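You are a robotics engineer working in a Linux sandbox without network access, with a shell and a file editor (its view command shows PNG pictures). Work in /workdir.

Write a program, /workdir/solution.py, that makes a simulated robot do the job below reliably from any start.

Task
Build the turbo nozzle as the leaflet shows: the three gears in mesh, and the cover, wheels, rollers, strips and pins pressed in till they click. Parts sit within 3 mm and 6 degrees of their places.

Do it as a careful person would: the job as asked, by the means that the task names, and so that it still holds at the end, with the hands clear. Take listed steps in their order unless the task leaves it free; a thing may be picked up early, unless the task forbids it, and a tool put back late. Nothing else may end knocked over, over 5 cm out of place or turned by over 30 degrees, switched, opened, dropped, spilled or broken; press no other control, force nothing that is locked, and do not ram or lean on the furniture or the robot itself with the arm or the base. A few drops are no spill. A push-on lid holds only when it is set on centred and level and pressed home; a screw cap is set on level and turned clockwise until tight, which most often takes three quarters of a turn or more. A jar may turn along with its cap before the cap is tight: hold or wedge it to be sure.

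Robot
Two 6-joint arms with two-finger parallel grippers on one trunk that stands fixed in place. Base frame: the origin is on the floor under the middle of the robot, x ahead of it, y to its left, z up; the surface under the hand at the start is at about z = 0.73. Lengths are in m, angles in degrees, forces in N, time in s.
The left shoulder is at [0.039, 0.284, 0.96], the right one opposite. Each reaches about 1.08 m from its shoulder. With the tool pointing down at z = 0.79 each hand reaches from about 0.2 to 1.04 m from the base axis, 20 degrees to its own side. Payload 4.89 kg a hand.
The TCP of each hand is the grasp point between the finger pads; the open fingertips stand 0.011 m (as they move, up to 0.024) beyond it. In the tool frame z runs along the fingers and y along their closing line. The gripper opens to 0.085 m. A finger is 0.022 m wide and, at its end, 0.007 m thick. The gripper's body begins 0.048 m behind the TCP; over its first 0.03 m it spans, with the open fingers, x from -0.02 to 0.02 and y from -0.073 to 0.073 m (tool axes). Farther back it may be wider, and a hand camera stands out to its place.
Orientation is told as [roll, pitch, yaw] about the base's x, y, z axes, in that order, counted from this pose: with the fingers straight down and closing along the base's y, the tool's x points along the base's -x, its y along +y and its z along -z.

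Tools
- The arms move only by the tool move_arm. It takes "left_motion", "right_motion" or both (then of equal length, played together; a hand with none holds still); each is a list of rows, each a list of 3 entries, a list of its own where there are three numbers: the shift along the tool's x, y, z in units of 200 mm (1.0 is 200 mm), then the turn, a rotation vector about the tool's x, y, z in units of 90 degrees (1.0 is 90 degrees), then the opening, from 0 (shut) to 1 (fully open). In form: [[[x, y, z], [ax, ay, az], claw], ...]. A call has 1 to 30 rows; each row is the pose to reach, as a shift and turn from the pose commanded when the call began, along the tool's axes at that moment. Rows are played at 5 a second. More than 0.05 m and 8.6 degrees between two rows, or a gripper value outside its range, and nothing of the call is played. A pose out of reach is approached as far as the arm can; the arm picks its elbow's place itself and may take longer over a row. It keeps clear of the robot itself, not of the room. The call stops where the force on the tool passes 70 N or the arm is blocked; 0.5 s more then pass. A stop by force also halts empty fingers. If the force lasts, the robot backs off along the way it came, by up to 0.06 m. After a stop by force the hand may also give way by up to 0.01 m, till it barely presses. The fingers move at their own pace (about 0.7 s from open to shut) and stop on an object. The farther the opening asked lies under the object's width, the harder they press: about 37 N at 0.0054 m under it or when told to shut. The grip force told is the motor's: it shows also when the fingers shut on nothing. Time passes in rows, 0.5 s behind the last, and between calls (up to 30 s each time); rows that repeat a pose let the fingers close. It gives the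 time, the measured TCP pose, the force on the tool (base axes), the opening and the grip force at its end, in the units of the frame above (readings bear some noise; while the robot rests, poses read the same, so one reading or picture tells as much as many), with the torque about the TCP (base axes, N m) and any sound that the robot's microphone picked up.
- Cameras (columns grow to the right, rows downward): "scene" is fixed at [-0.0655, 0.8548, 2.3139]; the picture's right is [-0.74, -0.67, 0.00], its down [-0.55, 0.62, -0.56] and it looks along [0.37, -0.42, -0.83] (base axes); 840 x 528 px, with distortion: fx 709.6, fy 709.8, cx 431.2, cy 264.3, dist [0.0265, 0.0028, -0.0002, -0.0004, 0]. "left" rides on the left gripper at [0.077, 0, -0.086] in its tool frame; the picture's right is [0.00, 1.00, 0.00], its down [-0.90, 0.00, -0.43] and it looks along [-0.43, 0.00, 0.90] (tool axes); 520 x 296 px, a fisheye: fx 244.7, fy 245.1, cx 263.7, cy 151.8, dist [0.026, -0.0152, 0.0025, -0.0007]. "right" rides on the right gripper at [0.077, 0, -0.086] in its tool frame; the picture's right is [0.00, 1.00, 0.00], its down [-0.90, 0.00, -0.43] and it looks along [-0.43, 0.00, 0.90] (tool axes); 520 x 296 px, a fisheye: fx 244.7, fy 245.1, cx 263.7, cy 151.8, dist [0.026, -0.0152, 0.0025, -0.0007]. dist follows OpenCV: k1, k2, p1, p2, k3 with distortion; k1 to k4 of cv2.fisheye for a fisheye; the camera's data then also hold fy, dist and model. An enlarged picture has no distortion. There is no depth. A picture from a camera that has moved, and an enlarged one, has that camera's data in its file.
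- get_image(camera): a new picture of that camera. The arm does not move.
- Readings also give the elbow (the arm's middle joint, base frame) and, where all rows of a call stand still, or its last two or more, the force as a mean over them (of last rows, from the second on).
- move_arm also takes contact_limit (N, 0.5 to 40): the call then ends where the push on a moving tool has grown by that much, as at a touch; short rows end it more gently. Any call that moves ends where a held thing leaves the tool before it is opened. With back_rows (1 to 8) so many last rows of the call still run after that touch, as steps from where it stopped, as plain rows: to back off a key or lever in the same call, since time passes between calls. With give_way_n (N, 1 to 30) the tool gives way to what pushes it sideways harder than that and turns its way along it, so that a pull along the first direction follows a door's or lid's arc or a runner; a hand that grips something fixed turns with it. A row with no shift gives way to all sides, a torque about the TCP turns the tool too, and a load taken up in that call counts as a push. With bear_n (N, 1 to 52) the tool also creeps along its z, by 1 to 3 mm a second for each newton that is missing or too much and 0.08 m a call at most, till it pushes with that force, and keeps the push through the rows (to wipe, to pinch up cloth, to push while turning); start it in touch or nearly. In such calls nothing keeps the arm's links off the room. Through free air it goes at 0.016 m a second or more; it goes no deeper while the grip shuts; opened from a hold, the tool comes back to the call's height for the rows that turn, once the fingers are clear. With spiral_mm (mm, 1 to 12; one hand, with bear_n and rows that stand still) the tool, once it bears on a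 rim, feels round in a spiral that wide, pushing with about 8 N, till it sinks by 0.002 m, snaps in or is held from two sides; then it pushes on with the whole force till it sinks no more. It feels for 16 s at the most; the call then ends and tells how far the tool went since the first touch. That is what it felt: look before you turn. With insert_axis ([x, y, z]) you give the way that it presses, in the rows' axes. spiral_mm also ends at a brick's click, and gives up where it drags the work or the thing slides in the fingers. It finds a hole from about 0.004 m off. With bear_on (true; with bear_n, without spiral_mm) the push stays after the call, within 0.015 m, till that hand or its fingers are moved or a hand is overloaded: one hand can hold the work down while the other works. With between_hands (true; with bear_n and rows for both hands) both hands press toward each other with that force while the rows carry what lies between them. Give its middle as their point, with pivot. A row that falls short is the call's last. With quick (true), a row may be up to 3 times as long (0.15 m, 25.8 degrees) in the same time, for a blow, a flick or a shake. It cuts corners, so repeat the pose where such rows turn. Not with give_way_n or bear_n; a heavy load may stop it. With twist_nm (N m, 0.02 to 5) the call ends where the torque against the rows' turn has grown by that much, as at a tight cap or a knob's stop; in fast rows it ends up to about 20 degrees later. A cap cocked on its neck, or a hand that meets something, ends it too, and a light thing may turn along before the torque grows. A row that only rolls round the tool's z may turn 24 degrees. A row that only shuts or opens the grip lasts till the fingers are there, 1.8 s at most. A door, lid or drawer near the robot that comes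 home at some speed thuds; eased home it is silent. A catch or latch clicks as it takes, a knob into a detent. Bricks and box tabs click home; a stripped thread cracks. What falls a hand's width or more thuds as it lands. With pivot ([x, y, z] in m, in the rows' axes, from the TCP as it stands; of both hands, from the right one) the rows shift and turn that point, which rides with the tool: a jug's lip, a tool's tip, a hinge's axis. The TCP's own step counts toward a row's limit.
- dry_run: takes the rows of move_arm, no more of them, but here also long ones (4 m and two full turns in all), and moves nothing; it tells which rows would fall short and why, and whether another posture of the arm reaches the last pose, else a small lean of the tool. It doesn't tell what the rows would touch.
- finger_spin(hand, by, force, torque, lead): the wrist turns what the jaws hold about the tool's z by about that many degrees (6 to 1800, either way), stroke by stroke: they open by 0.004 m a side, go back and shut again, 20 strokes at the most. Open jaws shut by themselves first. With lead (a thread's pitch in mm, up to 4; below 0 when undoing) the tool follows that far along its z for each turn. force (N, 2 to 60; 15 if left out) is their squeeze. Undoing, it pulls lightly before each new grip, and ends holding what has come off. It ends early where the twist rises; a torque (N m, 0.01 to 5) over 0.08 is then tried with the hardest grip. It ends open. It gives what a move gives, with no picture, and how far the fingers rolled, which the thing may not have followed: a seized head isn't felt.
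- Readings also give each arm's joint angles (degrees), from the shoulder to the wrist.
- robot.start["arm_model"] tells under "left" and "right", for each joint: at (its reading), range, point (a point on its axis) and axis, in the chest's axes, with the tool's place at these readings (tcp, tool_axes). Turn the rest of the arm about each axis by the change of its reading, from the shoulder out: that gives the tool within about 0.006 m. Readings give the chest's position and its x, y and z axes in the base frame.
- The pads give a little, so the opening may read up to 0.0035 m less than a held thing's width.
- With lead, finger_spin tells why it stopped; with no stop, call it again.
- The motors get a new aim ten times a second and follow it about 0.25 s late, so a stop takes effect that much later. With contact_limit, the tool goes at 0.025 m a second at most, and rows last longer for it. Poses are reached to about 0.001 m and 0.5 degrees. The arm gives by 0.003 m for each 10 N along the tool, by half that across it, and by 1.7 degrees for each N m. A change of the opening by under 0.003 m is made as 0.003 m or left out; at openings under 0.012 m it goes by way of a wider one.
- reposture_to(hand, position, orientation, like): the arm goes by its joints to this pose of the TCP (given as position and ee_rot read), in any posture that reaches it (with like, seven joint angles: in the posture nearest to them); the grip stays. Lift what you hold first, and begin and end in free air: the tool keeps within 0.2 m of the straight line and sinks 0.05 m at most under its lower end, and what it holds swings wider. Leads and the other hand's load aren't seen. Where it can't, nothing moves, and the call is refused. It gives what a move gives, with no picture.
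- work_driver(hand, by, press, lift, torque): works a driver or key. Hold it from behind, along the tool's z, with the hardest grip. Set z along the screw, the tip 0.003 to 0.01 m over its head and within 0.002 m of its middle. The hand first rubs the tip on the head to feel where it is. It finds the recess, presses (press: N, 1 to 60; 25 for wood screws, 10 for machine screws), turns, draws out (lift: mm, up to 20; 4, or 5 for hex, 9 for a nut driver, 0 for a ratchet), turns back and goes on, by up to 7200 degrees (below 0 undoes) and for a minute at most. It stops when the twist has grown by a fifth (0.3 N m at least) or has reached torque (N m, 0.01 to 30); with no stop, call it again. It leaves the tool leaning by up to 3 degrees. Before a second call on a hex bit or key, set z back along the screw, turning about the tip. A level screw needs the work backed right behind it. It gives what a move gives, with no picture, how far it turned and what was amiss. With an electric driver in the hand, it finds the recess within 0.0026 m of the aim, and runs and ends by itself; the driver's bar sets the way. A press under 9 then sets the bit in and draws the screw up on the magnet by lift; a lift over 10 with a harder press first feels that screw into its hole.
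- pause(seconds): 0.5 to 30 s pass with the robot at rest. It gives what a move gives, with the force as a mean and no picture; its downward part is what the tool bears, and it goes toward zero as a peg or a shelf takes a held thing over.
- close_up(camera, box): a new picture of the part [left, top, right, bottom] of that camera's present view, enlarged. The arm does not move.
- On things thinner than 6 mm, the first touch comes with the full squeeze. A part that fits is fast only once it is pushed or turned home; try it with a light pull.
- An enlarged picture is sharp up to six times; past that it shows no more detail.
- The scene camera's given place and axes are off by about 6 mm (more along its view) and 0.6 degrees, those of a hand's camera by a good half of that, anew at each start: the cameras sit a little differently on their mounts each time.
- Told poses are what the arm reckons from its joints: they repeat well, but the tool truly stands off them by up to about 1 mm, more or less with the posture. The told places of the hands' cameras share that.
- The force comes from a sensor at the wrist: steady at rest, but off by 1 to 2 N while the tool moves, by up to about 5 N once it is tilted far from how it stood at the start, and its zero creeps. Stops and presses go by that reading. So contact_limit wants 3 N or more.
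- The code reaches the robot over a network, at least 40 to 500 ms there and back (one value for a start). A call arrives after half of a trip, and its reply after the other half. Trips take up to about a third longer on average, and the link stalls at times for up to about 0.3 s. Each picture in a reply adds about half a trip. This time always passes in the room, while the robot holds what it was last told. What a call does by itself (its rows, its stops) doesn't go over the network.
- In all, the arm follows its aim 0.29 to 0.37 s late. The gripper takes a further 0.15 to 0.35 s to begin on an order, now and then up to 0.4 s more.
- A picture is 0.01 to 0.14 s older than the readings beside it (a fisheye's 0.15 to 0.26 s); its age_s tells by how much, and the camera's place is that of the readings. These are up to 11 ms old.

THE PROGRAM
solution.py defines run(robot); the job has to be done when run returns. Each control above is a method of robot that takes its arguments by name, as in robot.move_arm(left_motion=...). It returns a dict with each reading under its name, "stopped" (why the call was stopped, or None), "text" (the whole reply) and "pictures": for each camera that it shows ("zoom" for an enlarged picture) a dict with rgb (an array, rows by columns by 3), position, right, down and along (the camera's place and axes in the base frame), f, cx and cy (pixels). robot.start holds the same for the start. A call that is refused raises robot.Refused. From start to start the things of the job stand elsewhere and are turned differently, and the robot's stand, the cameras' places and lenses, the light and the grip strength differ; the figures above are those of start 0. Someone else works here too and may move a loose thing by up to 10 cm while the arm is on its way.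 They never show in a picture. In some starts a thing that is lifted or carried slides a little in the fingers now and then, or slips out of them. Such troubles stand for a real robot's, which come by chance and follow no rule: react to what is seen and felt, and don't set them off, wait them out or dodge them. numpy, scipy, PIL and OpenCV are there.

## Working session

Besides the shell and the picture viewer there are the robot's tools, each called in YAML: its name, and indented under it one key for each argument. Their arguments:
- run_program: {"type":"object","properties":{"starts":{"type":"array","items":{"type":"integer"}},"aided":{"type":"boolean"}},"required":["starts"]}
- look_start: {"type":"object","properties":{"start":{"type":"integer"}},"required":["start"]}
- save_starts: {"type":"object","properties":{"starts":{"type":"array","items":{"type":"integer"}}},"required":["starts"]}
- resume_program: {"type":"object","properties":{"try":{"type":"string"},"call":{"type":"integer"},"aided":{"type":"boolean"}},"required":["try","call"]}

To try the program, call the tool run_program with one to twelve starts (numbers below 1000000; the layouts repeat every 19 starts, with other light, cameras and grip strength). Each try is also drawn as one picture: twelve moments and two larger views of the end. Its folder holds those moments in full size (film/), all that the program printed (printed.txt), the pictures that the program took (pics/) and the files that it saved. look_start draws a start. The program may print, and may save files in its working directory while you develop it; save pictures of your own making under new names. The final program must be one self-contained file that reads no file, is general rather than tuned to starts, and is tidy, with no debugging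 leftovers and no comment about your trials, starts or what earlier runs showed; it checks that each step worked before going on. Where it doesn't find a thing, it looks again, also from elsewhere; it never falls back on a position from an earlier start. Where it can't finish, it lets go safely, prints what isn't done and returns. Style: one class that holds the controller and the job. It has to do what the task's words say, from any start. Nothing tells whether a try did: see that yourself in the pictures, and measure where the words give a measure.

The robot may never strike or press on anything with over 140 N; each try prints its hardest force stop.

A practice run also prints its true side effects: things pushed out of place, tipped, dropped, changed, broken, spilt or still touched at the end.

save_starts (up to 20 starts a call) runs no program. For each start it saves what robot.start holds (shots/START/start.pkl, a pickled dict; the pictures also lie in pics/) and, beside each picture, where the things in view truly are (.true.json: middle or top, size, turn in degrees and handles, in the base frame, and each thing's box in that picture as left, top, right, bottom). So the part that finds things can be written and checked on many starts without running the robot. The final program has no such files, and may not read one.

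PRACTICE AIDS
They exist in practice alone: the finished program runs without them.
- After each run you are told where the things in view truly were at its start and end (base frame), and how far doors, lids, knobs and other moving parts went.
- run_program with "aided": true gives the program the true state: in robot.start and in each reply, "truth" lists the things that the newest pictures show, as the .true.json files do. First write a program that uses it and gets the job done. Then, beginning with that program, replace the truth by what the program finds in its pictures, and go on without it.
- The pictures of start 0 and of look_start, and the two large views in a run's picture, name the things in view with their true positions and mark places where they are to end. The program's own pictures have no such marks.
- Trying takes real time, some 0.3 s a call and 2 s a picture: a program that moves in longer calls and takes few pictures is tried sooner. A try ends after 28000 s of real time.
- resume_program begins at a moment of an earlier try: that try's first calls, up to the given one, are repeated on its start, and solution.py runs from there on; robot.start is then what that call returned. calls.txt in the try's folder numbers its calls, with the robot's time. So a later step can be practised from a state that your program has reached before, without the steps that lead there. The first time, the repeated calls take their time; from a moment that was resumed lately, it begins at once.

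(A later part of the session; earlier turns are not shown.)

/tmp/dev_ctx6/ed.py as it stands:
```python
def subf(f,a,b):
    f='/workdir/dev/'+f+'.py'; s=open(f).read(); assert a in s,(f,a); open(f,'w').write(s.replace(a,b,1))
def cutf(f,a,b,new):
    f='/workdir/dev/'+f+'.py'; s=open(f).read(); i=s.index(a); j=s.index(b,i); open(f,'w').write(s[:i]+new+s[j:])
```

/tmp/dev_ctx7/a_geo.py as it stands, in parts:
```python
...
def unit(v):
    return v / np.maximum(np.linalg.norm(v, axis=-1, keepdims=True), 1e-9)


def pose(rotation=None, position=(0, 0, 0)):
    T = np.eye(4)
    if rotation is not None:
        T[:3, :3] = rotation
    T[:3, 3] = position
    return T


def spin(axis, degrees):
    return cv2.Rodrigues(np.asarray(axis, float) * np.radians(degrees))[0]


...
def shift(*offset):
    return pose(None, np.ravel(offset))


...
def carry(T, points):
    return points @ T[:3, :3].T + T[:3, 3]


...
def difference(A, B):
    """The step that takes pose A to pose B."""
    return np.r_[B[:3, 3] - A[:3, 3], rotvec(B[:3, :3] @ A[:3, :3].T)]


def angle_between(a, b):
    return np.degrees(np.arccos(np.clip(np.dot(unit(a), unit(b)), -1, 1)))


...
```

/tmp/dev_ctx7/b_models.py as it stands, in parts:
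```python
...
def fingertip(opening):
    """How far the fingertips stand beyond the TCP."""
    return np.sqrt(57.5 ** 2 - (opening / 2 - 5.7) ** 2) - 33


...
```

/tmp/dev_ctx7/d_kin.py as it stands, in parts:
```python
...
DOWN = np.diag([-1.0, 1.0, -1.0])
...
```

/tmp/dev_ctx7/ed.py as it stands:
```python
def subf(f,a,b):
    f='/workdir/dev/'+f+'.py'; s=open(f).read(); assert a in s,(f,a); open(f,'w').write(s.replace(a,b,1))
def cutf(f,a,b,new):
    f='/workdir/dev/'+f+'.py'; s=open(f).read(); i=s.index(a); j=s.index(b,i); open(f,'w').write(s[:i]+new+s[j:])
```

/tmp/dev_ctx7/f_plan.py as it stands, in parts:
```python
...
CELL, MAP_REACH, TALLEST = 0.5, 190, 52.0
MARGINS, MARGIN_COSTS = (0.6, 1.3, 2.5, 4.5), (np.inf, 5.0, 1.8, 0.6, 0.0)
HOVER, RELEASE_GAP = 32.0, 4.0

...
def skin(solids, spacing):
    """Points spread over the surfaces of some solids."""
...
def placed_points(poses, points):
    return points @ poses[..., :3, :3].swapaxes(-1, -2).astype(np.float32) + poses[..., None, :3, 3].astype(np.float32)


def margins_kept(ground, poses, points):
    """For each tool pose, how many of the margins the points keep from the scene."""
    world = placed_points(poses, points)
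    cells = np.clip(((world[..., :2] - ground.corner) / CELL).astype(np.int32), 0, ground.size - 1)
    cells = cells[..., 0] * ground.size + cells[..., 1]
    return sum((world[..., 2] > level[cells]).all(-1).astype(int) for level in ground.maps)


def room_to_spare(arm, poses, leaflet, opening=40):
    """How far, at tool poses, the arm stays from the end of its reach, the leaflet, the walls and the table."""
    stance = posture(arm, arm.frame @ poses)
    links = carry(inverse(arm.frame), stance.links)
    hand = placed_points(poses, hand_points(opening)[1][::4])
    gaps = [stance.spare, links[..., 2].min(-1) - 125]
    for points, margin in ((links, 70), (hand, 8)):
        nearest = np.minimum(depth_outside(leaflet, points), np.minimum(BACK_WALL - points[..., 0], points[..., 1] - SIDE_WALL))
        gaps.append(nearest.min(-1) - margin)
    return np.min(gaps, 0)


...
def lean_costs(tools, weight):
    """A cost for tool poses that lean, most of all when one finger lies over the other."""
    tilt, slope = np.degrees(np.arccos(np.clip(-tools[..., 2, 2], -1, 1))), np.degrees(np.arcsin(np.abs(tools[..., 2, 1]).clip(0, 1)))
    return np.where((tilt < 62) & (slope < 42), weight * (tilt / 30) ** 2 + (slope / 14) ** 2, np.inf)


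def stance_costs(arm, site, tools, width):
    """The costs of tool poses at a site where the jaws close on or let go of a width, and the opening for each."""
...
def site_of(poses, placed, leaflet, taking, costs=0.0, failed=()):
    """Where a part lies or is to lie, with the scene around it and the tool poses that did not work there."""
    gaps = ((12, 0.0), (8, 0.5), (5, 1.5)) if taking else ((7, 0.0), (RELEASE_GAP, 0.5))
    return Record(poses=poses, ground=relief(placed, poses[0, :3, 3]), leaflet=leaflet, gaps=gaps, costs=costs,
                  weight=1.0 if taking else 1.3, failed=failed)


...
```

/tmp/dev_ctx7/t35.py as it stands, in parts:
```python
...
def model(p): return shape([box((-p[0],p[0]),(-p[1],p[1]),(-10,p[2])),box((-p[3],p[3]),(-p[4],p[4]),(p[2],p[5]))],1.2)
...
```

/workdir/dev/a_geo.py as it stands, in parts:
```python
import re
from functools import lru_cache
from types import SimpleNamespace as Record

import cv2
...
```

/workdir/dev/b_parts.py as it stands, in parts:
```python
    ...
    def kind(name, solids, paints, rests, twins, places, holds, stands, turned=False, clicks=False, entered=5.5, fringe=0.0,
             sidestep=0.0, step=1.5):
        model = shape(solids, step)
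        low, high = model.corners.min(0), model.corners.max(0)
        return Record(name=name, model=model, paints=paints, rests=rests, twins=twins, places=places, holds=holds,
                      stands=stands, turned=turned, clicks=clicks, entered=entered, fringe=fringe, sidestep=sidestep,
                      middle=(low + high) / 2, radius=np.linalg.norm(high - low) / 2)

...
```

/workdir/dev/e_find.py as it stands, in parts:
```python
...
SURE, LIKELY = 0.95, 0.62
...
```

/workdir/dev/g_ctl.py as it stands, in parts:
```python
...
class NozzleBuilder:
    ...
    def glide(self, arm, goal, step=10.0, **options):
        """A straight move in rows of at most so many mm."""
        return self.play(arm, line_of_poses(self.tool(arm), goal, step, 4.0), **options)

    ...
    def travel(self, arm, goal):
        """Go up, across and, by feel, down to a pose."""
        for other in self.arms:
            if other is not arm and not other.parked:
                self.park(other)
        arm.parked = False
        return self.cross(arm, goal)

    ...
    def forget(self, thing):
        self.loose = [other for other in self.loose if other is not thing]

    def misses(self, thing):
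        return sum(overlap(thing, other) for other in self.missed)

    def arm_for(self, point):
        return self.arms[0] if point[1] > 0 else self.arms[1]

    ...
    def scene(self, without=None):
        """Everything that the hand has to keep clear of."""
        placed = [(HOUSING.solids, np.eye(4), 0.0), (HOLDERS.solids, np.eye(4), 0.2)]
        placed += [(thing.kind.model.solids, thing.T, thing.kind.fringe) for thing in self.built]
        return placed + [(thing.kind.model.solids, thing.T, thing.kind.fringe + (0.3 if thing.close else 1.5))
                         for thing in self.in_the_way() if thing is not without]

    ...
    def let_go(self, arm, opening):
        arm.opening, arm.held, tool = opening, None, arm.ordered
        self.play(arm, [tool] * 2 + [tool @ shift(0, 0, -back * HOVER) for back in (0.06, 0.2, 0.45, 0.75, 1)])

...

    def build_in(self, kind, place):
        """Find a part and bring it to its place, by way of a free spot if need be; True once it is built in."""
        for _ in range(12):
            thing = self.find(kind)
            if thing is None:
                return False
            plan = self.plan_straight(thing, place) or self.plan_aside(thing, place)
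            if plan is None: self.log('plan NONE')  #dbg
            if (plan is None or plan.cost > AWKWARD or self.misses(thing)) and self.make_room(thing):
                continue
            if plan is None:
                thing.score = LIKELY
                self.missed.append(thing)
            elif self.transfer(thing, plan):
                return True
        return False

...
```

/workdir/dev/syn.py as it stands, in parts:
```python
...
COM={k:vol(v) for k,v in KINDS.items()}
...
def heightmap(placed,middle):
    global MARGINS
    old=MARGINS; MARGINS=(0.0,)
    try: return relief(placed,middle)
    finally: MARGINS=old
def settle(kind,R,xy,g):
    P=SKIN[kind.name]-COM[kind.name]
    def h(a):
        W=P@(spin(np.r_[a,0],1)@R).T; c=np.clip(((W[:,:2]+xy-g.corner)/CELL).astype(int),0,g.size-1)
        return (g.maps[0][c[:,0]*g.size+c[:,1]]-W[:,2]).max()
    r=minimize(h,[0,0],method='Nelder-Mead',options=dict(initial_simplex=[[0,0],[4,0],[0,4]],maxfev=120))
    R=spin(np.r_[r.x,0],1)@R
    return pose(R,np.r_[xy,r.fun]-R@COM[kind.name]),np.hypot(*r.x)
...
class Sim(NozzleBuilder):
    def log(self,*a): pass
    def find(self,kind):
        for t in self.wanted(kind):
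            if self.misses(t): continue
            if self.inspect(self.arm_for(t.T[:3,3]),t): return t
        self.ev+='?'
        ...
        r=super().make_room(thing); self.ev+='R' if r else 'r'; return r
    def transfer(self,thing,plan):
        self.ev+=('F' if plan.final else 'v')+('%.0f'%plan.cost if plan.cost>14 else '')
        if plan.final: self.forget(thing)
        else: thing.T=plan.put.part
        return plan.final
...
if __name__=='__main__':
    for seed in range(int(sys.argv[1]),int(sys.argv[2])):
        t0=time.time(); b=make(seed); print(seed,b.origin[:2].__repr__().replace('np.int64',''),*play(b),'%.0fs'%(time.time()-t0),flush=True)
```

```bash
sleep 575; cat /tmp/syn0.txt /tmp/syn1.txt | grep -c .; grep -h -E "FAIL|r|R" /tmp/syn0.txt /tmp/syn1.txt
```

```text
114
31 ((641), (90)) 7:vRvF 8:v25vF 55s
41 ((641), (90)) 6:vRrF 7:r? **FAIL roller [ -88. -200.   -4.] up [-0.2   0.    0.98]** 8:v25vF 96s
46 ((641), (90)) 1:vRF 42s
51 ((591), (90)) 6:vRF 8:v25vF 38s
55 ((691), (90)) 8:v25vF 13:vRrvF 14:r? **FAIL lock pin [ 112. -415.   -4.] up [ 0.2  -0.    0.98]** 89s
62 ((591), (40)) 9:rv35vF 40s
65 ((541), (-60)) 8:vRvF 30s
74 ((541), (90)) 2:vRr? **FAIL idler gear [269. 241.  -4.] up [0.14 0.89 0.44]** 83s
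78 ((641), (-10)) 1:vRF 46s
82 ((641), (90)) 6:vRv16F 9:v25vF 70s
121 ((591), (40)) 1:vRF 49s
124 ((691), (90)) 0:vRF 42s
128 ((641), (40)) 7:vRF 8:v24vF 51s
138 ((641), (40)) 1:vRvF 33s
140 ((641), (40)) 8:rvF 9:r? **FAIL bristle strip [-116. -396.   -7.] up [-1.  0.  0.]** 58s
142 ((541), (-60)) 1:vRF 8:vRv24vF 57s
145 ((641), (40)) 6:vRF 60s
150 ((641), (-60)) 1:v24F 8:vRrF 9:r? **FAIL bristle strip [ -32. -173.    5.] up [-1.  0.  0.]** 70s
156 ((691), (-60)) 9:rv35vF 40s
159 ((691), (90)) 1:v21F 7:vRF 8:v14F 9:v24vF 57s
160 ((541), (40)) 7:r? **FAIL roller [230. -24.   1.] up [ 0.06 -0.53  0.85]** 59s
```

```bash
cd /workdir; export OMP_NUM_THREADS=1 OPENBLAS_NUM_THREADS=1; pkill -f syn.py; grep -h FAIL /tmp/syn0.txt /tmp/syn1.txt | tail -n +7; cat > /tmp/e3.py <<'EOF'
exec(open('/workdir/dev/ed.py').read())
cutf('f_plan',"def margins_kept(","def room_to_spare(",'''def cells_under(ground, points):
    cells = np.clip(((points[..., :2] - ground.corner) / CELL).astype(np.int32), 0, ground.size - 1)
    return cells[..., 0] * ground.size + cells[..., 1]


def margins_kept(ground, poses, points):
    """For each tool pose, how many of the margins the points keep from the scene."""
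    world = placed_points(poses, points)
    cells = cells_under(ground, world)
    return sum((world[..., 2] > level[cells]).all(-1).astype(int) for level in ground.maps)


''')
s=open('/workdir/dev/f_plan.py').read()
s+='''

def plan_push(arm, thing, placed, leaflet, failed):
    """The tool poses between which the shut fingertips push a part toward open ground; None if they can't."""
    middle, body = carry(thing.T, thing.kind.middle), carry(thing.T, skin(thing.kind.model.solids, 2.0))
    placed, low, high = placed + [([leaflet], np.eye(4), 0.0)], body[:, 2].min(), body[:, 2].max()
    before, after = (site_of(thing.T[None], placed + part, leaflet, True, failed=failed)
                     for part in ([(thing.kind.model.solids, thing.T, 1.0)], []))
    before.gaps = after.gaps = ((0, 0.0),)
    relief_ = after.ground.maps[0]
    crowding = cv2.GaussianBlur(np.clip(relief_ - low - 2, 0, 20).reshape(after.ground.size, -1), (0, 0), 15 / CELL).ravel()
    strokes, costs = [], []
    for heading in range(0, 360, 15):
        ahead, aside = spin(Z, heading)[:, :2].T
        swept = body + np.arange(4, PUSH_LENGTH, 3)[:, None, None] * ahead
        if np.any(swept[..., 2] + 3 < relief_[cells_under(after.ground, swept)]):
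            continue
        for level in np.linspace(min(low + 5, high - 3), high - 3, 4):
            met = body[(body[:, 2] > level + 1) & (np.abs((body - middle) @ aside) < 6)]
            for yaw, lean in product((0, 90, 180, 270), (0, -20, 20, -40, 40)) if len(met) else ():
                tip = np.r_[middle[:2], level] + np.min((met - middle) @ ahead) * ahead
                T = pose(spin(Z, heading + yaw) @ spin(Y, lean) @ DOWN, tip) @ shift(0, 0, -fingertip(0))
                strokes.append([shift(way * ahead) @ T for way in np.linspace(-24, PUSH_LENGTH - 8, 6)])
                costs.append(3 * crowding[cells_under(after.ground, swept[-1])].mean() + 2 * (level - low) / (high - low))
    if not strokes:
        return None
    strokes = np.array(strokes)
    stances = [stance_costs(arm, after if i else before, strokes[:, i], 0)[0] for i in range(6)]
    costs = costs + np.max(stances, 0) + lean_costs(strokes[:, 0], 1.0)
    return strokes[np.argmin(costs), [0, -1]] if np.isfinite(costs.min()) else None
'''
open('/workdir/dev/f_plan.py','w').write(s)
subf('f_plan',"HOVER, RELEASE_GAP = 32.0, 4.0","HOVER, RELEASE_GAP, PUSH_LENGTH = 32.0, 4.0, 36.0")
subf('a_geo',"from functools import lru_cache\n","from functools import lru_cache\nfrom itertools import product\n")
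subf('g_ctl',"    def build_in(",'''    def push_free(self, thing):
        """Push a part that the fingers can't take gently out into the open."""
        arm = self.arm_for(thing.T[:3, 3])
        stroke = plan_push(arm, thing, self.scene(thing), self.leaflet, self.failed)
        self.log('PUSH', None if stroke is None else carry(stroke[0], Z * fingertip(0)), None if stroke is None else difference(*stroke))  #dbg
        if stroke is not None:
            arm.opening = 0.0
            if self.travel(arm, stroke[0]):
                self.glide(arm, stroke[1], 3.0, contact_limit=5)
            self.let_go(arm, 0.0)
            self.failed.append(stroke[0])
            self.leads.append(stroke[1][:2, 3])
            self.forget(thing)

    def build_in(''')
subf('g_ctl','''            if plan is None:
                thing.score = LIKELY
                self.missed.append(thing)
            elif''','''            if plan is None or self.misses(thing) > 2:
                thing.score = LIKELY
                self.missed.append(thing)
                self.push_free(thing)
            elif''')
EOF
python3 /tmp/e3.py; python3 - <<'EOF'
s=open('/workdir/dev/syn.py').read()
s=s.replace("            if self.misses(t): continue\n","            if self.misses(t) and t.score<1: continue\n")
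s=s.replace("    def transfer(self","""    def push_free(self,thing):
        t0=time.time(); st=plan_push(self.arm_for(thing.T[:3,3]),thing,self.scene(thing),self.leaflet,self.failed)
        if st is None: self.ev+='p'; return
        d=unit(st[1][:3,3]-st[0][:3,3]); self.ev+='P(%s z%.0f lean%.0f %.0fs)'%(d[:2].round(1),carry(st[0],Z*fingertip(0))[2],angle_between(st[0][:3,2],-Z),time.time()-t0)
        xy=carry(thing.T,COM[thing.kind.name])[:2]+33*d[:2]; self.forget(thing)
        self.loose.append(Record(kind=thing.kind,T=settle(thing.kind,thing.T[:3,:3],xy,heightmap([],np.r_[xy,0]))[0],score=1.2,close=False))
    def transfer(self""")
s=s.replace("    for seed in range(int(sys.argv[1]),int(sys.argv[2])):","    for seed in eval(sys.argv[1]):")
open('/workdir/dev/syn.py','w').write(s)
EOF
(timeout 570 python3 dev/syn.py 109,41,55,74 > /tmp/syn0.txt 2>&1 &); timeout 570 python3 dev/syn.py 140,150,160,18 > /tmp/syn1.txt 2>&1; sleep 100; cat /tmp/syn0.txt /tmp/syn1.txt
```

```text
Still running in the background as job /tmp/bash_jobs.1000/22f2a43b7305 (pid 9953).
```

```bash
cat /tmp/syn0.txt /tmp/syn1.txt; cd /workdir; ls dev runs | head -150; wc -l dev/[a-h]_*.py
```

```text
109 ((641), (40)) 6:vRrP([1. 0.] z14 lean0 0s)vF 8:v27vF 9:v25vF 119s
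41 ((641), (90)) 6:vRrP([-1.  0.] z2 lean0 0s)F 8:v25vF 76s
55 ((691), (90)) 8:v25vF 13:vRrP([ 0. -1.] z1 lean0 0s)vF 82s
74 ((541), (90)) 2:vRrP([0.9 0.5] z3 lean20 1s)vF 86s
140 ((641), (40)) 8:rP([-0.3 -1. ] z-8 lean0 1s)vF 9:v24vF 69s
150 ((641), (-60)) 1:v24F 8:vRrP([-1.  0.] z4 lean0 1s)F 61s
160 ((541), (40)) 7:rP([0. 1.] z4 lean0 0s)rP([0. 1.] z4 lean0 0s)rP([ 0. -1.] z4 lean0 0s)rP([0. 1.] z4 lean0 0s)rP([ 0. -1.] z4 lean0 0s)rP([0. 1.] z4 lean0 0s)rP([ 0. -1.] z4 lean0 0s)rP([0. 1.] z4 lean0 0s)rP([ 0. -1.] z4 lean0 0s)rP([0. 1.] z4 lean0 0s)rP([ 0. -1.] z4 lean0 0s)rP([0. 1.] z4 lean0 0s) **FAIL roller [230.  42.   1.] up [ 0.06 -0.53  0.85]** 416s
dev:
a_geo.py
b_models.py
b_parts.py
base.py
bias.py
build.py
c_vis.py
cal.pkl
cal.py
claim
collect.py
collect2.py
d_kin.py
devctl.py
devtools.py
e_find.py
ed.py
ends.pkl
f_plan.py
fixL.pkl
g_ctl.py
h.pkl
h_dbg.py
hmodel.py
id_a.pkl
id_b.pkl
lg.py
lib.py
lib2.py
mont.py
pfit.py
pmodel.py
sheet.py
st.py
sv_0.pkl
sv_1.pkl
syn.py
t1.py
t10.py
t11.py
t12.py
t13.py
t14.py
t15.py
t16.py
t17.py
t18.py
t19.py
t2.py
t20.py
t21.py
t22.py
t23.py
t24.py
t25.py
t26.py
t27.py
t28.py
t29.py
t3.py
t30.py
t31.py
t32.py
t33.py
t34.py
t35.py
t36.py
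t37.py
t38.py
t39.py
t4.py
t40.py
t41.py
t42.py
t43.py
t44.py
t45.py
t46.py
t5.py
t6.py
t7.py
t8.py
t9.py
tri.py
truth.json
x1.py
x2.py
x3.py
x4.py

runs:
002_start1
003_start0
004_start0
005_start0
006_start0
007_start0
007_start1
007_start2
008_start0
009_start0
010_start0
011_start1
011_start10
011_start11
011_start12
011_start2
011_start3
011_start4
011_start5
011_start6
011_start7
011_start8
011_start9
012_start0
012_start11
012_start12
012_start13
012_start14
012_start15
012_start16
012_start18
012_start2
012_start4
012_start7
012_start9
013_start0
014_start1
015_start20
015_start21
015_start22
015_start23
015_start24
015_start25
016_start38
016_start39
016_start40
016_start41
016_start42
016_start43
016_start44
016_start45
017_start42
018_start42
019_start39
019_start40
019_start42
020_start38
020_start46
   197 dev/a_geo.py
   110 dev/b_models.py
    88 dev/b_parts.py
   203 dev/c_vis.py
    56 dev/d_kin.py
   329 dev/e_find.py
   287 dev/f_plan.py
   691 dev/g_ctl.py
    66 dev/h_dbg.py
  2027 total
```

```bash
cd /workdir; cat dev/g_ctl.py | sed -n 1,360p
```

```text
# ---------------------------------------------------------------- the controller and the job

SAFE_LEVEL, WORK_AREA = 66.0, (620, 0, 742)
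PUSHES, AWKWARD = (24, 32, 40), 30.0
PROBES = [(0, 0), (0, 0.8), (0, -0.8), (1.3, 0), (-1.3, 0), (0, 1.8), (0, -1.8)]
WIGGLE = [(0, 1.4), (0, 1.4), (0, -1.4), (0, -1.4), (1.4, 0), (1.4, 0), (-1.4, 0), (-1.4, 0), (0, 0), (0, 0), (0, 0)]
SURVEY = [(200, 130), (200, 400), (-70, 400), (-70, 130)]
WIDER_SURVEY = [(190, 265), (20, 265), (300, 380), (-200, 110), (-200, 380), (60, 520)]
RIVALS = {'bearing block': 'idler gear', 'idler gear': 'bearing block', 'bristle strip': 'wheel', 'wheel': 'bristle strip'}


class NozzleBuilder:
    """Builds the turbo nozzle. Poses are kept in the housing's frame, which each arm finds with its own camera."""

    def __init__(self, robot):
        self.robot, self.state = robot, robot.start
        chest = 1000 * np.array(robot.start['chest position'])
        self.arms = []
        for name, side in (('left', 1), ('right', -1)):
            lens = robot.start['pictures'][name]
            arm = Record(name=name, side=side, base=chest + 1000 * np.array(robot.start['arm_model'][name]['point'][0]),
                         lens=Record(f=lens['f'], centre=np.array([lens['cx'], lens['cy']]), size=lens['rgb'].shape[1::-1]),
                         frame=shift(WORK_AREA), fix=np.eye(4), grey=np.zeros(2), opening=FULL_OPENING, held=None,
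                         parked=False, idle_force=0.0, calm=1)
            arm.mount, arm.ordered = inverse(self.tool(arm)) @ self.told_camera(arm, lens), self.tool(arm)
            self.arms.append(arm)
        self.leaflet = leaflet_solid((-300, 300))
        self.loose, self.built, self.leads, self.failed, self.missed = [], [], [], [], []
        self.clicked = False

    # ------------------------------------------------------------ moving

    def tool(self, arm):
        R = Rotation.from_euler('xyz', self.state[arm.name + '_ee_rot'], degrees=True).as_matrix() @ DOWN
        return inverse(arm.frame) @ pose(R, 1000 * np.array(self.state[arm.name + '_position']))

    def width(self, arm):
        return 1000 * self.state[arm.name + '_gripper_width']

    def force(self, arm):
        return np.array(self.state.get(arm.name + '_mean force', self.state[arm.name + '_contact_force']))

    def play(self, arm, poses, **options):
        """Move through poses; False if something stopped the arm."""
        for first in range(0, len(poses), 28):
            back, part = inverse(arm.ordered), poses[first:first + 28]
            rows = [[((back @ T)[:3, 3] / 200).tolist(), (rotvec(back @ T) / 90).tolist(), arm.opening / FULL_OPENING]
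                    for T in part]
            try:
                self.state = self.robot.move_arm(**{arm.name + '_motion': rows}, **options)
            except self.robot.Refused as error:
                self.log('REFUSED', error)  #dbg
                return False
            self.log_move(arm, part[-1], options)  #dbg
            self.clicked |= bool(re.search('heard.*(snap|click)', self.state['text']))
            self.track(arm, part[-1], bool(self.state['stopped']) or 'bear_n' in options)
            if self.state['stopped']:
                return False
        return True

    def track(self, arm, goal, touched):
        """Rows count from the pose last commanded. That is unknown after a touch; later the readings, which scatter
        round it, are averaged."""
        miss = difference(goal, self.tool(arm))
        arm.calm = 0 if touched else 1 if np.abs(miss).max() > 1.5 else min(arm.calm + 1, 4)
        arm.ordered = nudged(goal, miss / max(arm.calm, 1))

    def glide(self, arm, goal, step=10.0, **options):
        """A straight move in rows of at most so many mm."""
        return self.play(arm, line_of_poses(self.tool(arm), goal, step, 4.0), **options)

    def descend(self, arm, goal, step, limit):
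        """Go by feel from above a pose to it, and take out the sideways error on the first few mm."""
        over = shift(0, 0, max(self.tool(arm)[2, 3] - goal[2, 3] - step, 0)) @ goal
        poses = line_of_poses(self.tool(arm), over, 1.5 * step, 4.0) + line_of_poses(over, goal, step)
        return self.play(arm, poses, contact_limit=limit)

    def bear(self, arm, newtons, offsets=[(0, 0)] * 3, **options):
        """Push straight down with a force, which stays on afterward, while the tool passes some sideways offsets."""
        poses = [shift(*offset, 0) @ arm.ordered for offset in offsets for _ in range(2)]
        return self.play(arm, poses, bear_n=float(np.clip(newtons + arm.idle_force, 1, 52)),
                         insert_axis=(-arm.ordered[2, :3]).tolist(), **options)

    def set_jaws(self, arm, opening):
        arm.opening = float(np.clip(opening, 0, FULL_OPENING))
        self.play(arm, [arm.ordered] * 2)

    def raised(self, arm, T):
        """A tool pose, lifted if need be so that the hand and its load pass over everything on the table."""
        points = hand_corners(round(max(arm.opening, arm.held.width if arm.held else 0)))
        if arm.held:
            points = np.vstack([points, carry(inverse(arm.held.grip), arm.held.kind.model.corners)])
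        return shift(0, 0, max(0.0, SAFE_LEVEL - carry(T, points)[:, 2].min())) @ T

    def route(self, arm, start, goal):
        """Closely spaced poses that lead from over one pose to over another, clear of the leaflet."""
        first, last = (posture(arm, arm.frame @ T).angles for T in (start, goal))
        ends = [self.raised(arm, T)[:3, 3] for T in (start, goal)]
        options = []
        for limit, rise in ((np.inf, 0), (150, 0), (60, 0), (150, 100), (0, 60)):
            stops = np.array([ends[0]] + [(min(end[0], limit), end[1], end[2] + rise) for end in ends] + [ends[1]])
            covered = np.r_[0, np.cumsum(np.linalg.norm(np.diff(stops, axis=0), axis=1) + 1e-3)]
            path = []
            for t in np.linspace(0, 1, int(max(np.abs(last - first).sum() / 1.2, covered[-1] / 6)) + 3):
                R = arm.frame[:3, :3].T @ tool_rotation(first + t * (last - first))
                path.append(self.raised(arm, pose(R, [np.interp(t * covered[-1], covered, c) for c in stops.T])))
            room = room_to_spare(arm, np.array(path), self.leaflet)
            if arm.held:
                load = placed_points(np.array(path) @ inverse(arm.held.grip), arm.held.kind.model.corners[::4])
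                room = np.minimum(room, depth_outside(self.leaflet, load).min(-1) - 5)
            if room.min() >= min(0, room[0], room[-1]) - 1:
                return path
            options.append((room.min(), path))
        return max(options, key=lambda option: option[0])[1]

    def travel(self, arm, goal):
        """Go up, across and, by feel, down to a pose."""
        for other in self.arms:
            if other is not arm and not other.parked:
                self.park(other)
        arm.parked = False
        return self.cross(arm, goal)

    def cross(self, arm, goal):
        start = self.tool(arm)
        path = self.route(arm, start, goal)
        rise = eased([start] + line_of_poses(start, path[0], 1.0), 25) if path[0][2, 3] > start[2, 3] + 2 else []
        if not self.play(arm, rise + eased(path) + [path[-1]]):
            return False
        if path[-1][2, 3] > goal[2, 3] + 1 and not self.glide(arm, goal, 5.0, contact_limit=6):
            return False
        arm.idle_force = self.force(arm)[2]
        return True

    def park(self, arm):
        self.cross(arm, inverse(arm.frame) @ pose(DOWN, (430, arm.side * 480, 1080)))
        arm.parked = True

    # ------------------------------------------------------------ looking

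    @staticmethod
    def told_camera(arm, picture):
        u, _, vt = np.linalg.svd(np.array([picture['right'], picture['down'], picture['along']], float).T)
        return inverse(arm.frame) @ pose(u @ vt, 1000 * np.array(picture['position']))

    def shoot(self, arm, target, radius):
        """An enlarged picture of what lies within a radius of a point."""
        tool = self.tool(arm)
        q = carry(inverse(tool @ arm.mount), np.array(target, float))
        half = np.clip(arm.lens.f * np.arctan(radius / np.linalg.norm(q)), 43, min(arm.lens.size) / 2 - 1)
        middle = arm.lens.centre + arm.lens.f * unit(q[:2]) * np.arctan2(np.hypot(*q[:2]), q[2])
        middle = np.clip(middle, half, np.array(arm.lens.size) - half)
        box_ = [int(v) for v in np.r_[middle - half, middle + half]]
        picture = self.robot.close_up(camera=arm.name, box=box_)['pictures']['zoom']
        opening = round(arm.held.width if arm.held else self.width(arm))
        hand = screen(pad_solids(opening) + linkage_solids(opening)[:4])
        axes = (tool @ arm.fix @ inverse(tool) @ self.told_camera(arm, picture))[:3, :3]
        camera = pose(axes, (tool @ arm.mount)[:3, 3])
        view = make_view(picture['rgb'], picture['f'], (picture['cx'], picture['cy']), camera, [(hand, tool, 0.5)])
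        view.tool, view.opening = tool, self.width(arm)
        self.log_view(arm, view)  #dbg
        return view

    def painted(self, arm, view, sought, inside):
        """Mark in a view the paints of whatever is not the leaflet, the hand, a built-in part or, unless its inside
        is searched, the housing. Where a white part is sought, the sole with its white rails is left out too."""
        view.screens += [(thing.kind.model, thing.T, 0.0) for thing in self.built] + [(HOUSING, np.eye(4), 0.0)]
        view.sought, pixels = sought, small_pixels(view)
        sheet = hidden(screen([self.leaflet]), on_level(view, pixels[1::3, 1::3], TABLE_LEVEL).reshape(-1, 3), view.camera[:3, 3])
        blocked = cv2.resize(sheet.reshape(pixels[1::3, 1::3].shape[:2]).astype(np.uint8), pixels.shape[1::-1],
                             interpolation=cv2.INTER_NEAREST)
        for model, T, _ in view.screens[:-1] if inside else view.screens:
            blocked |= stencil(view, model.solids, T)
        for sole in self.wanted(KINDS['sole']) if by_outline(view, sought) else []:
            blocked |= stencil(view, sole.kind.model.solids, sole.T)
        return paint_view(view, arm.grey, grown(blocked, 2) > 0)

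    def viewpoints(self, arm, target, distance, slants, offsets=(0,), headings=(0, -30, 30)):
        """Tool poses, side by side, from which the camera sees a point; empty if the arm can't get there."""
        for heading in headings:
            for slant in slants:
                R = spin(Z, arm.side * heading) @ spin(Y, 12 - slant) @ DOWN
                T = pose(R, np.array(target) - distance * R @ spin(Y, -12) @ Z - R @ arm.mount[:3, 3])
                poses = np.array([self.raised(arm, T @ shift(0, offset, 0)) for offset in offsets])
                if room_to_spare(arm, poses, self.leaflet).min() > 0:
                    return list(poses)
        return []

    def look(self, arm, target, distance, radius, slants, **options):
        views = []
        for T in self.viewpoints(arm, target, distance, slants, **options):
            self.travel(arm, T)
            views.append(self.shoot(arm, target, radius))
        return views

    def calibrate(self, arm):
        """Find how the camera truly sits on the hand, from pictures of the fingertips."""
        for spot in ((-20, 400), (60, 300), (120, 400)):
            for T in self.viewpoints(arm, (spot[0], arm.side * spot[1], 0), 440, (0, 10, 20, 30)):
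                self.travel(arm, T)
            views = []
            for opening, radius in ((25, 34), (50, 45), (85, 62)):
                self.set_jaws(arm, opening)
                view = self.shoot(arm, self.tool(arm)[:3, 3], radius)
                view.camera = inverse(view.tool) @ view.camera
                view.screens = [(screen(linkage_solids(opening)), np.eye(4), 0.0)]
                views.append(view)
            T, share = camera_offset(views)
            self.log('pads', arm.name, difference(np.eye(4), T), share)  #dbg
            if share > 0.55:
                arm.fix, arm.mount = inverse(T), inverse(T) @ arm.mount
                return True
        return False

    def find_housing(self, arm):
        """Set the arm's frame on the housing and learn the board's grey."""
        for spot in ((30, 0, 0), (30, 200, 0), (30, -200, 0), (-100, 0, 0), (160, 0, 0)):
            for top in self.look(arm, spot, 470, 260, (0, 10, 20)):
                fingers = grown(stencil(top, top.screens[0][0].solids, top.tool), 3) > 0
                fits = [refine(HOUSING, slide(HOUSING, T, top, 25), [top], (5, 3, 2, 1), (10, 10, 3, 0.3, 0.3, 10))
                        for T in dark_tray(top, fingers, 0.0)]
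                rough = max(fits, key=lambda fit: fit.share, default=None)
                if rough is None or rough.share < 0.35:
                    continue
                views = self.look(arm, carry(rough.T, np.array([20.0, 0, 20])), 260, 100, (10, 20, 30), offsets=(-60, 60))
                fit = refine(HOUSING, rough.T, views + [top], (3, 2, 1, 0.6, 0.4))
                self.log('housing', arm.name, difference(np.eye(4), arm.frame @ fit.T), fit.share)  #dbg
                if views and fit.share > 0.4:
                    T = pose(spin(Z, rotvec(fit.T)[2]), fit.T[:3, 3])
                    floor = carry(inverse(T), on_level(top, small_pixels(top), T[2, 3]))
                    bare = on_board(floor, -8) & ((np.abs(floor[..., 1]) > 160) | (floor[..., 0] > 115)) & ~fingers
                    board = tints(top)[bare]
                    arm.grey = np.median(board[board[:, 2] <= max(GLARE.mean(), np.percentile(board[:, 2], 15))], 0)[:2]
                    arm.frame, arm.ordered = arm.frame @ T, inverse(T) @ arm.ordered
                    return True
        return False

    def scan(self, arm, spot, sought=None, inside=False):
        """Look for loose parts around a spot; inside tells whether to search the housing too."""
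        for view in self.look(arm, (*spot, 0), 460, 178, (0, 10, 20, 30, 40) if spot[0] < 100 else (15, 25, 35, 45)):
            end = leaflet_end(view, arm.grey, arm.side) if (spot[0], abs(spot[1])) == SURVEY[0] and not sought else None
            if end is not None:
                self.leaflet = leaflet_solid(sorted((end, end - arm.side * LEAFLET_WIDTH)))
            found = search(self.painted(arm, view, sought, inside), [kind for kind in KINDS.values() if self.missing(kind)])
            self.log('scan', np.array(spot), [(t.kind.name, t.T[:3, 3].round().tolist(), round(float(t.score), 2)) for t in found if sought in (None, t.kind)], 'pic', self.n)  #dbg
            self.note(found)

    def note(self, findings):
        """Merge findings into the list of loose parts. Of two in one place the better stays, but a long part isn't
        given up for a small one."""
        kept = []
        for thing in sorted(self.loose + findings, key=lambda thing: -thing.score - thing.close):
            rivals = [other for other in kept if other.kind.radius > 0.4 * thing.kind.radius]
            if not any(overlap(thing, other) and not (thing.close and other.close) for other in rivals):
                kept.append(thing)
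        self.loose = kept

    def missing(self, kind):
        return len(kind.places) - sum(thing.kind is kind for thing in self.built)

    def wanted(self, kind):
        """The likeliest loose parts of a kind, as many as are still to be built in."""
        alike = [thing for thing in self.loose if thing.kind is kind]
        return sorted(alike, key=lambda thing: -thing.score - thing.close)[:self.missing(kind)]

    def find(self, kind):
        """A loose part of a kind, closely seen. If it isn't where it was, it is sought nearby, all over the table and
        in the housing, and then once more with close looks from another side. An unclear finding that the fingers
        twice couldn't take may be no such part, and is left for that second round."""
        doubted = [thing for thing in self.missed if thing.score < SURE and self.misses(thing) > 1]
        for slants, dismissed in (((12, 22, 32), doubted), ((36, 28, 0), [])):
            spots = [(x, side * y) for x, y in SURVEY for side in (1, -1)] + [(20, 0)]
            spots += [(x, side * y) for x, y in WIDER_SURVEY for side in (1, -1)]
            while self.wanted(kind) or self.leads or spots:
                if self.leads or not self.wanted(kind):
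                    spot = self.leads.pop() if self.leads else spots.pop(0)
                    self.scan(self.arm_for(spot), spot, kind, in_housing(spot, 25))
                    continue
                guess = self.wanted(kind)[0]
                self.forget(guess)
                if any(overlap(guess, other) for other in dismissed):
                    continue
                thing = self.inspect(self.arm_for(guess.T[:3, 3]), guess, slants)
                if thing and thing.kind is kind:
                    return thing
                dismissed.append(guess)
                if guess.close or guess.score > SURE:
                    self.leads.append(guess.T[:2, 3])
        return None

    def forget(self, thing):
        self.loose = [other for other in self.loose if other is not thing]

    def misses(self, thing):
        return sum(overlap(thing, other) for other in self.missed)

    def arm_for(self, point):
        return self.arms[0] if point[1] > 0 else self.arms[1]

    def look_closely(self, arm, kind, middle, slants=(12, 22, 32)):
        """Views of a part from two sides; among the housing's long ribs it takes a third, from aslant."""
        distance, radius = 200 + 1.2 * max(0, kind.radius - 30), max(60, kind.radius + 25)
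        views = self.look(arm, middle, distance, radius, slants, offsets=(-0.27 * distance, 0.27 * distance))
        if in_housing(middle):
            views += self.look(arm, middle, distance, radius, (38, 46) if slants[0] < 25 else (5, 12))
        return views

    def inspect(self, arm, thing, slants=(12, 22, 32)):
        """Look closely from two sides where a part is thought to be; what is truly there takes its place in the list."""
        kind, middle = thing.kind, carry(thing.T, thing.kind.middle)
        views = [self.painted(arm, view, kind, in_housing(middle)) for view in self.look_closely(arm, kind, middle, slants)]
        self.forget(thing)
        if not views:
            return None
        found = self.recognise(thing, views)
        self.log('inspect', kind.name, '->', found.kind.name, found.T[:3, 3], found.T[2, :3], found.score, found.share, found.paint, found.gap, 'pic', self.n)  #dbg
        self.log_fit(views[0], [(found.kind.model, found.T)], 'inspect')  #dbg
        if found.score < LIKELY:
            return None
        if found.kind.name in ('sole', 'cover') and found.T[2, 2] > 0.8:
            found.T = self.right_way_round(arm, found)
        for other in [other for other in self.in_the_way() if not other.close and gap_between(other, found) < 30]:
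            if all(in_picture(view, project(view, carry(other.T, other.kind.middle)), 40) for view in views):
                beside = self.recognise(other, views)
                self.log('   beside', other.kind.name, '->', beside.kind.name, beside.T[:3, 3], beside.score)  #dbg
                if beside.score > LIKELY + 0.15 and not overlap(beside, found):
                    self.forget(other)
                    self.note([beside])
        self.note([found])
        return found

    def recognise(self, thing, views):
        """What shows in some views where a part is thought to be: that part or one that looks much like it."""
        kind, pixel = thing.kind, project(views[0], carry(thing.T, thing.kind.middle))
        found = best_of([identify(kind, views, pixel, 12 + kind.radius / 6), fitted(kind, thing.T, views)])
        if found.score < SURE and kind.name in RIVALS and self.missing(KINDS[RIVALS[kind.name]]):
            for view in views:
                view.sought = KINDS[RIVALS[kind.name]]
            found = best_of([found, identify(views[0].sought, views, pixel, 15)])
        return found

    def right_way_round(self, arm, thing):
        """The long sides of the sole, and of the clear cover, differ only in their walls, which show from aslant."""
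        kind, poses = thing.kind, [thing.T, thing.T @ turn(Z, 180)]
        middle, heading = carry(thing.T, kind.middle), np.degrees(np.arctan2(thing.T[1, 0], thing.T[0, 0]))
        if kind.name == 'sole':
            views = self.look(arm, middle, 220, 80, (30, 38, 46), headings=(arm.side * ((heading + 90) % 180 - 90),))
            signs = [refine(kind.model, T, views, (2, 1.2, 0.7), (1,) * 6).even_share for T in poses]
        else:
            headings = [arm.side * (heading % 180 - back) for back in sorted((90, 270, -90), key=lambda back: abs(heading % 180 - back))]
            views = self.look(arm, middle, 220, 70, (12, 0, 24, 36), offsets=(-95, 95), headings=headings)
            signs = [wall_shown(views, T) for T in poses]
        self.log('way round', np.array(signs))  #dbg
        return poses[np.argmax(signs)]

    def in_the_way(self):
        """The loose parts to reckon with: the likeliest of each kind, and whatever else showed clearly."""
        likeliest = [thing for kind in KINDS.values() for thing in self.wanted(kind)]
```

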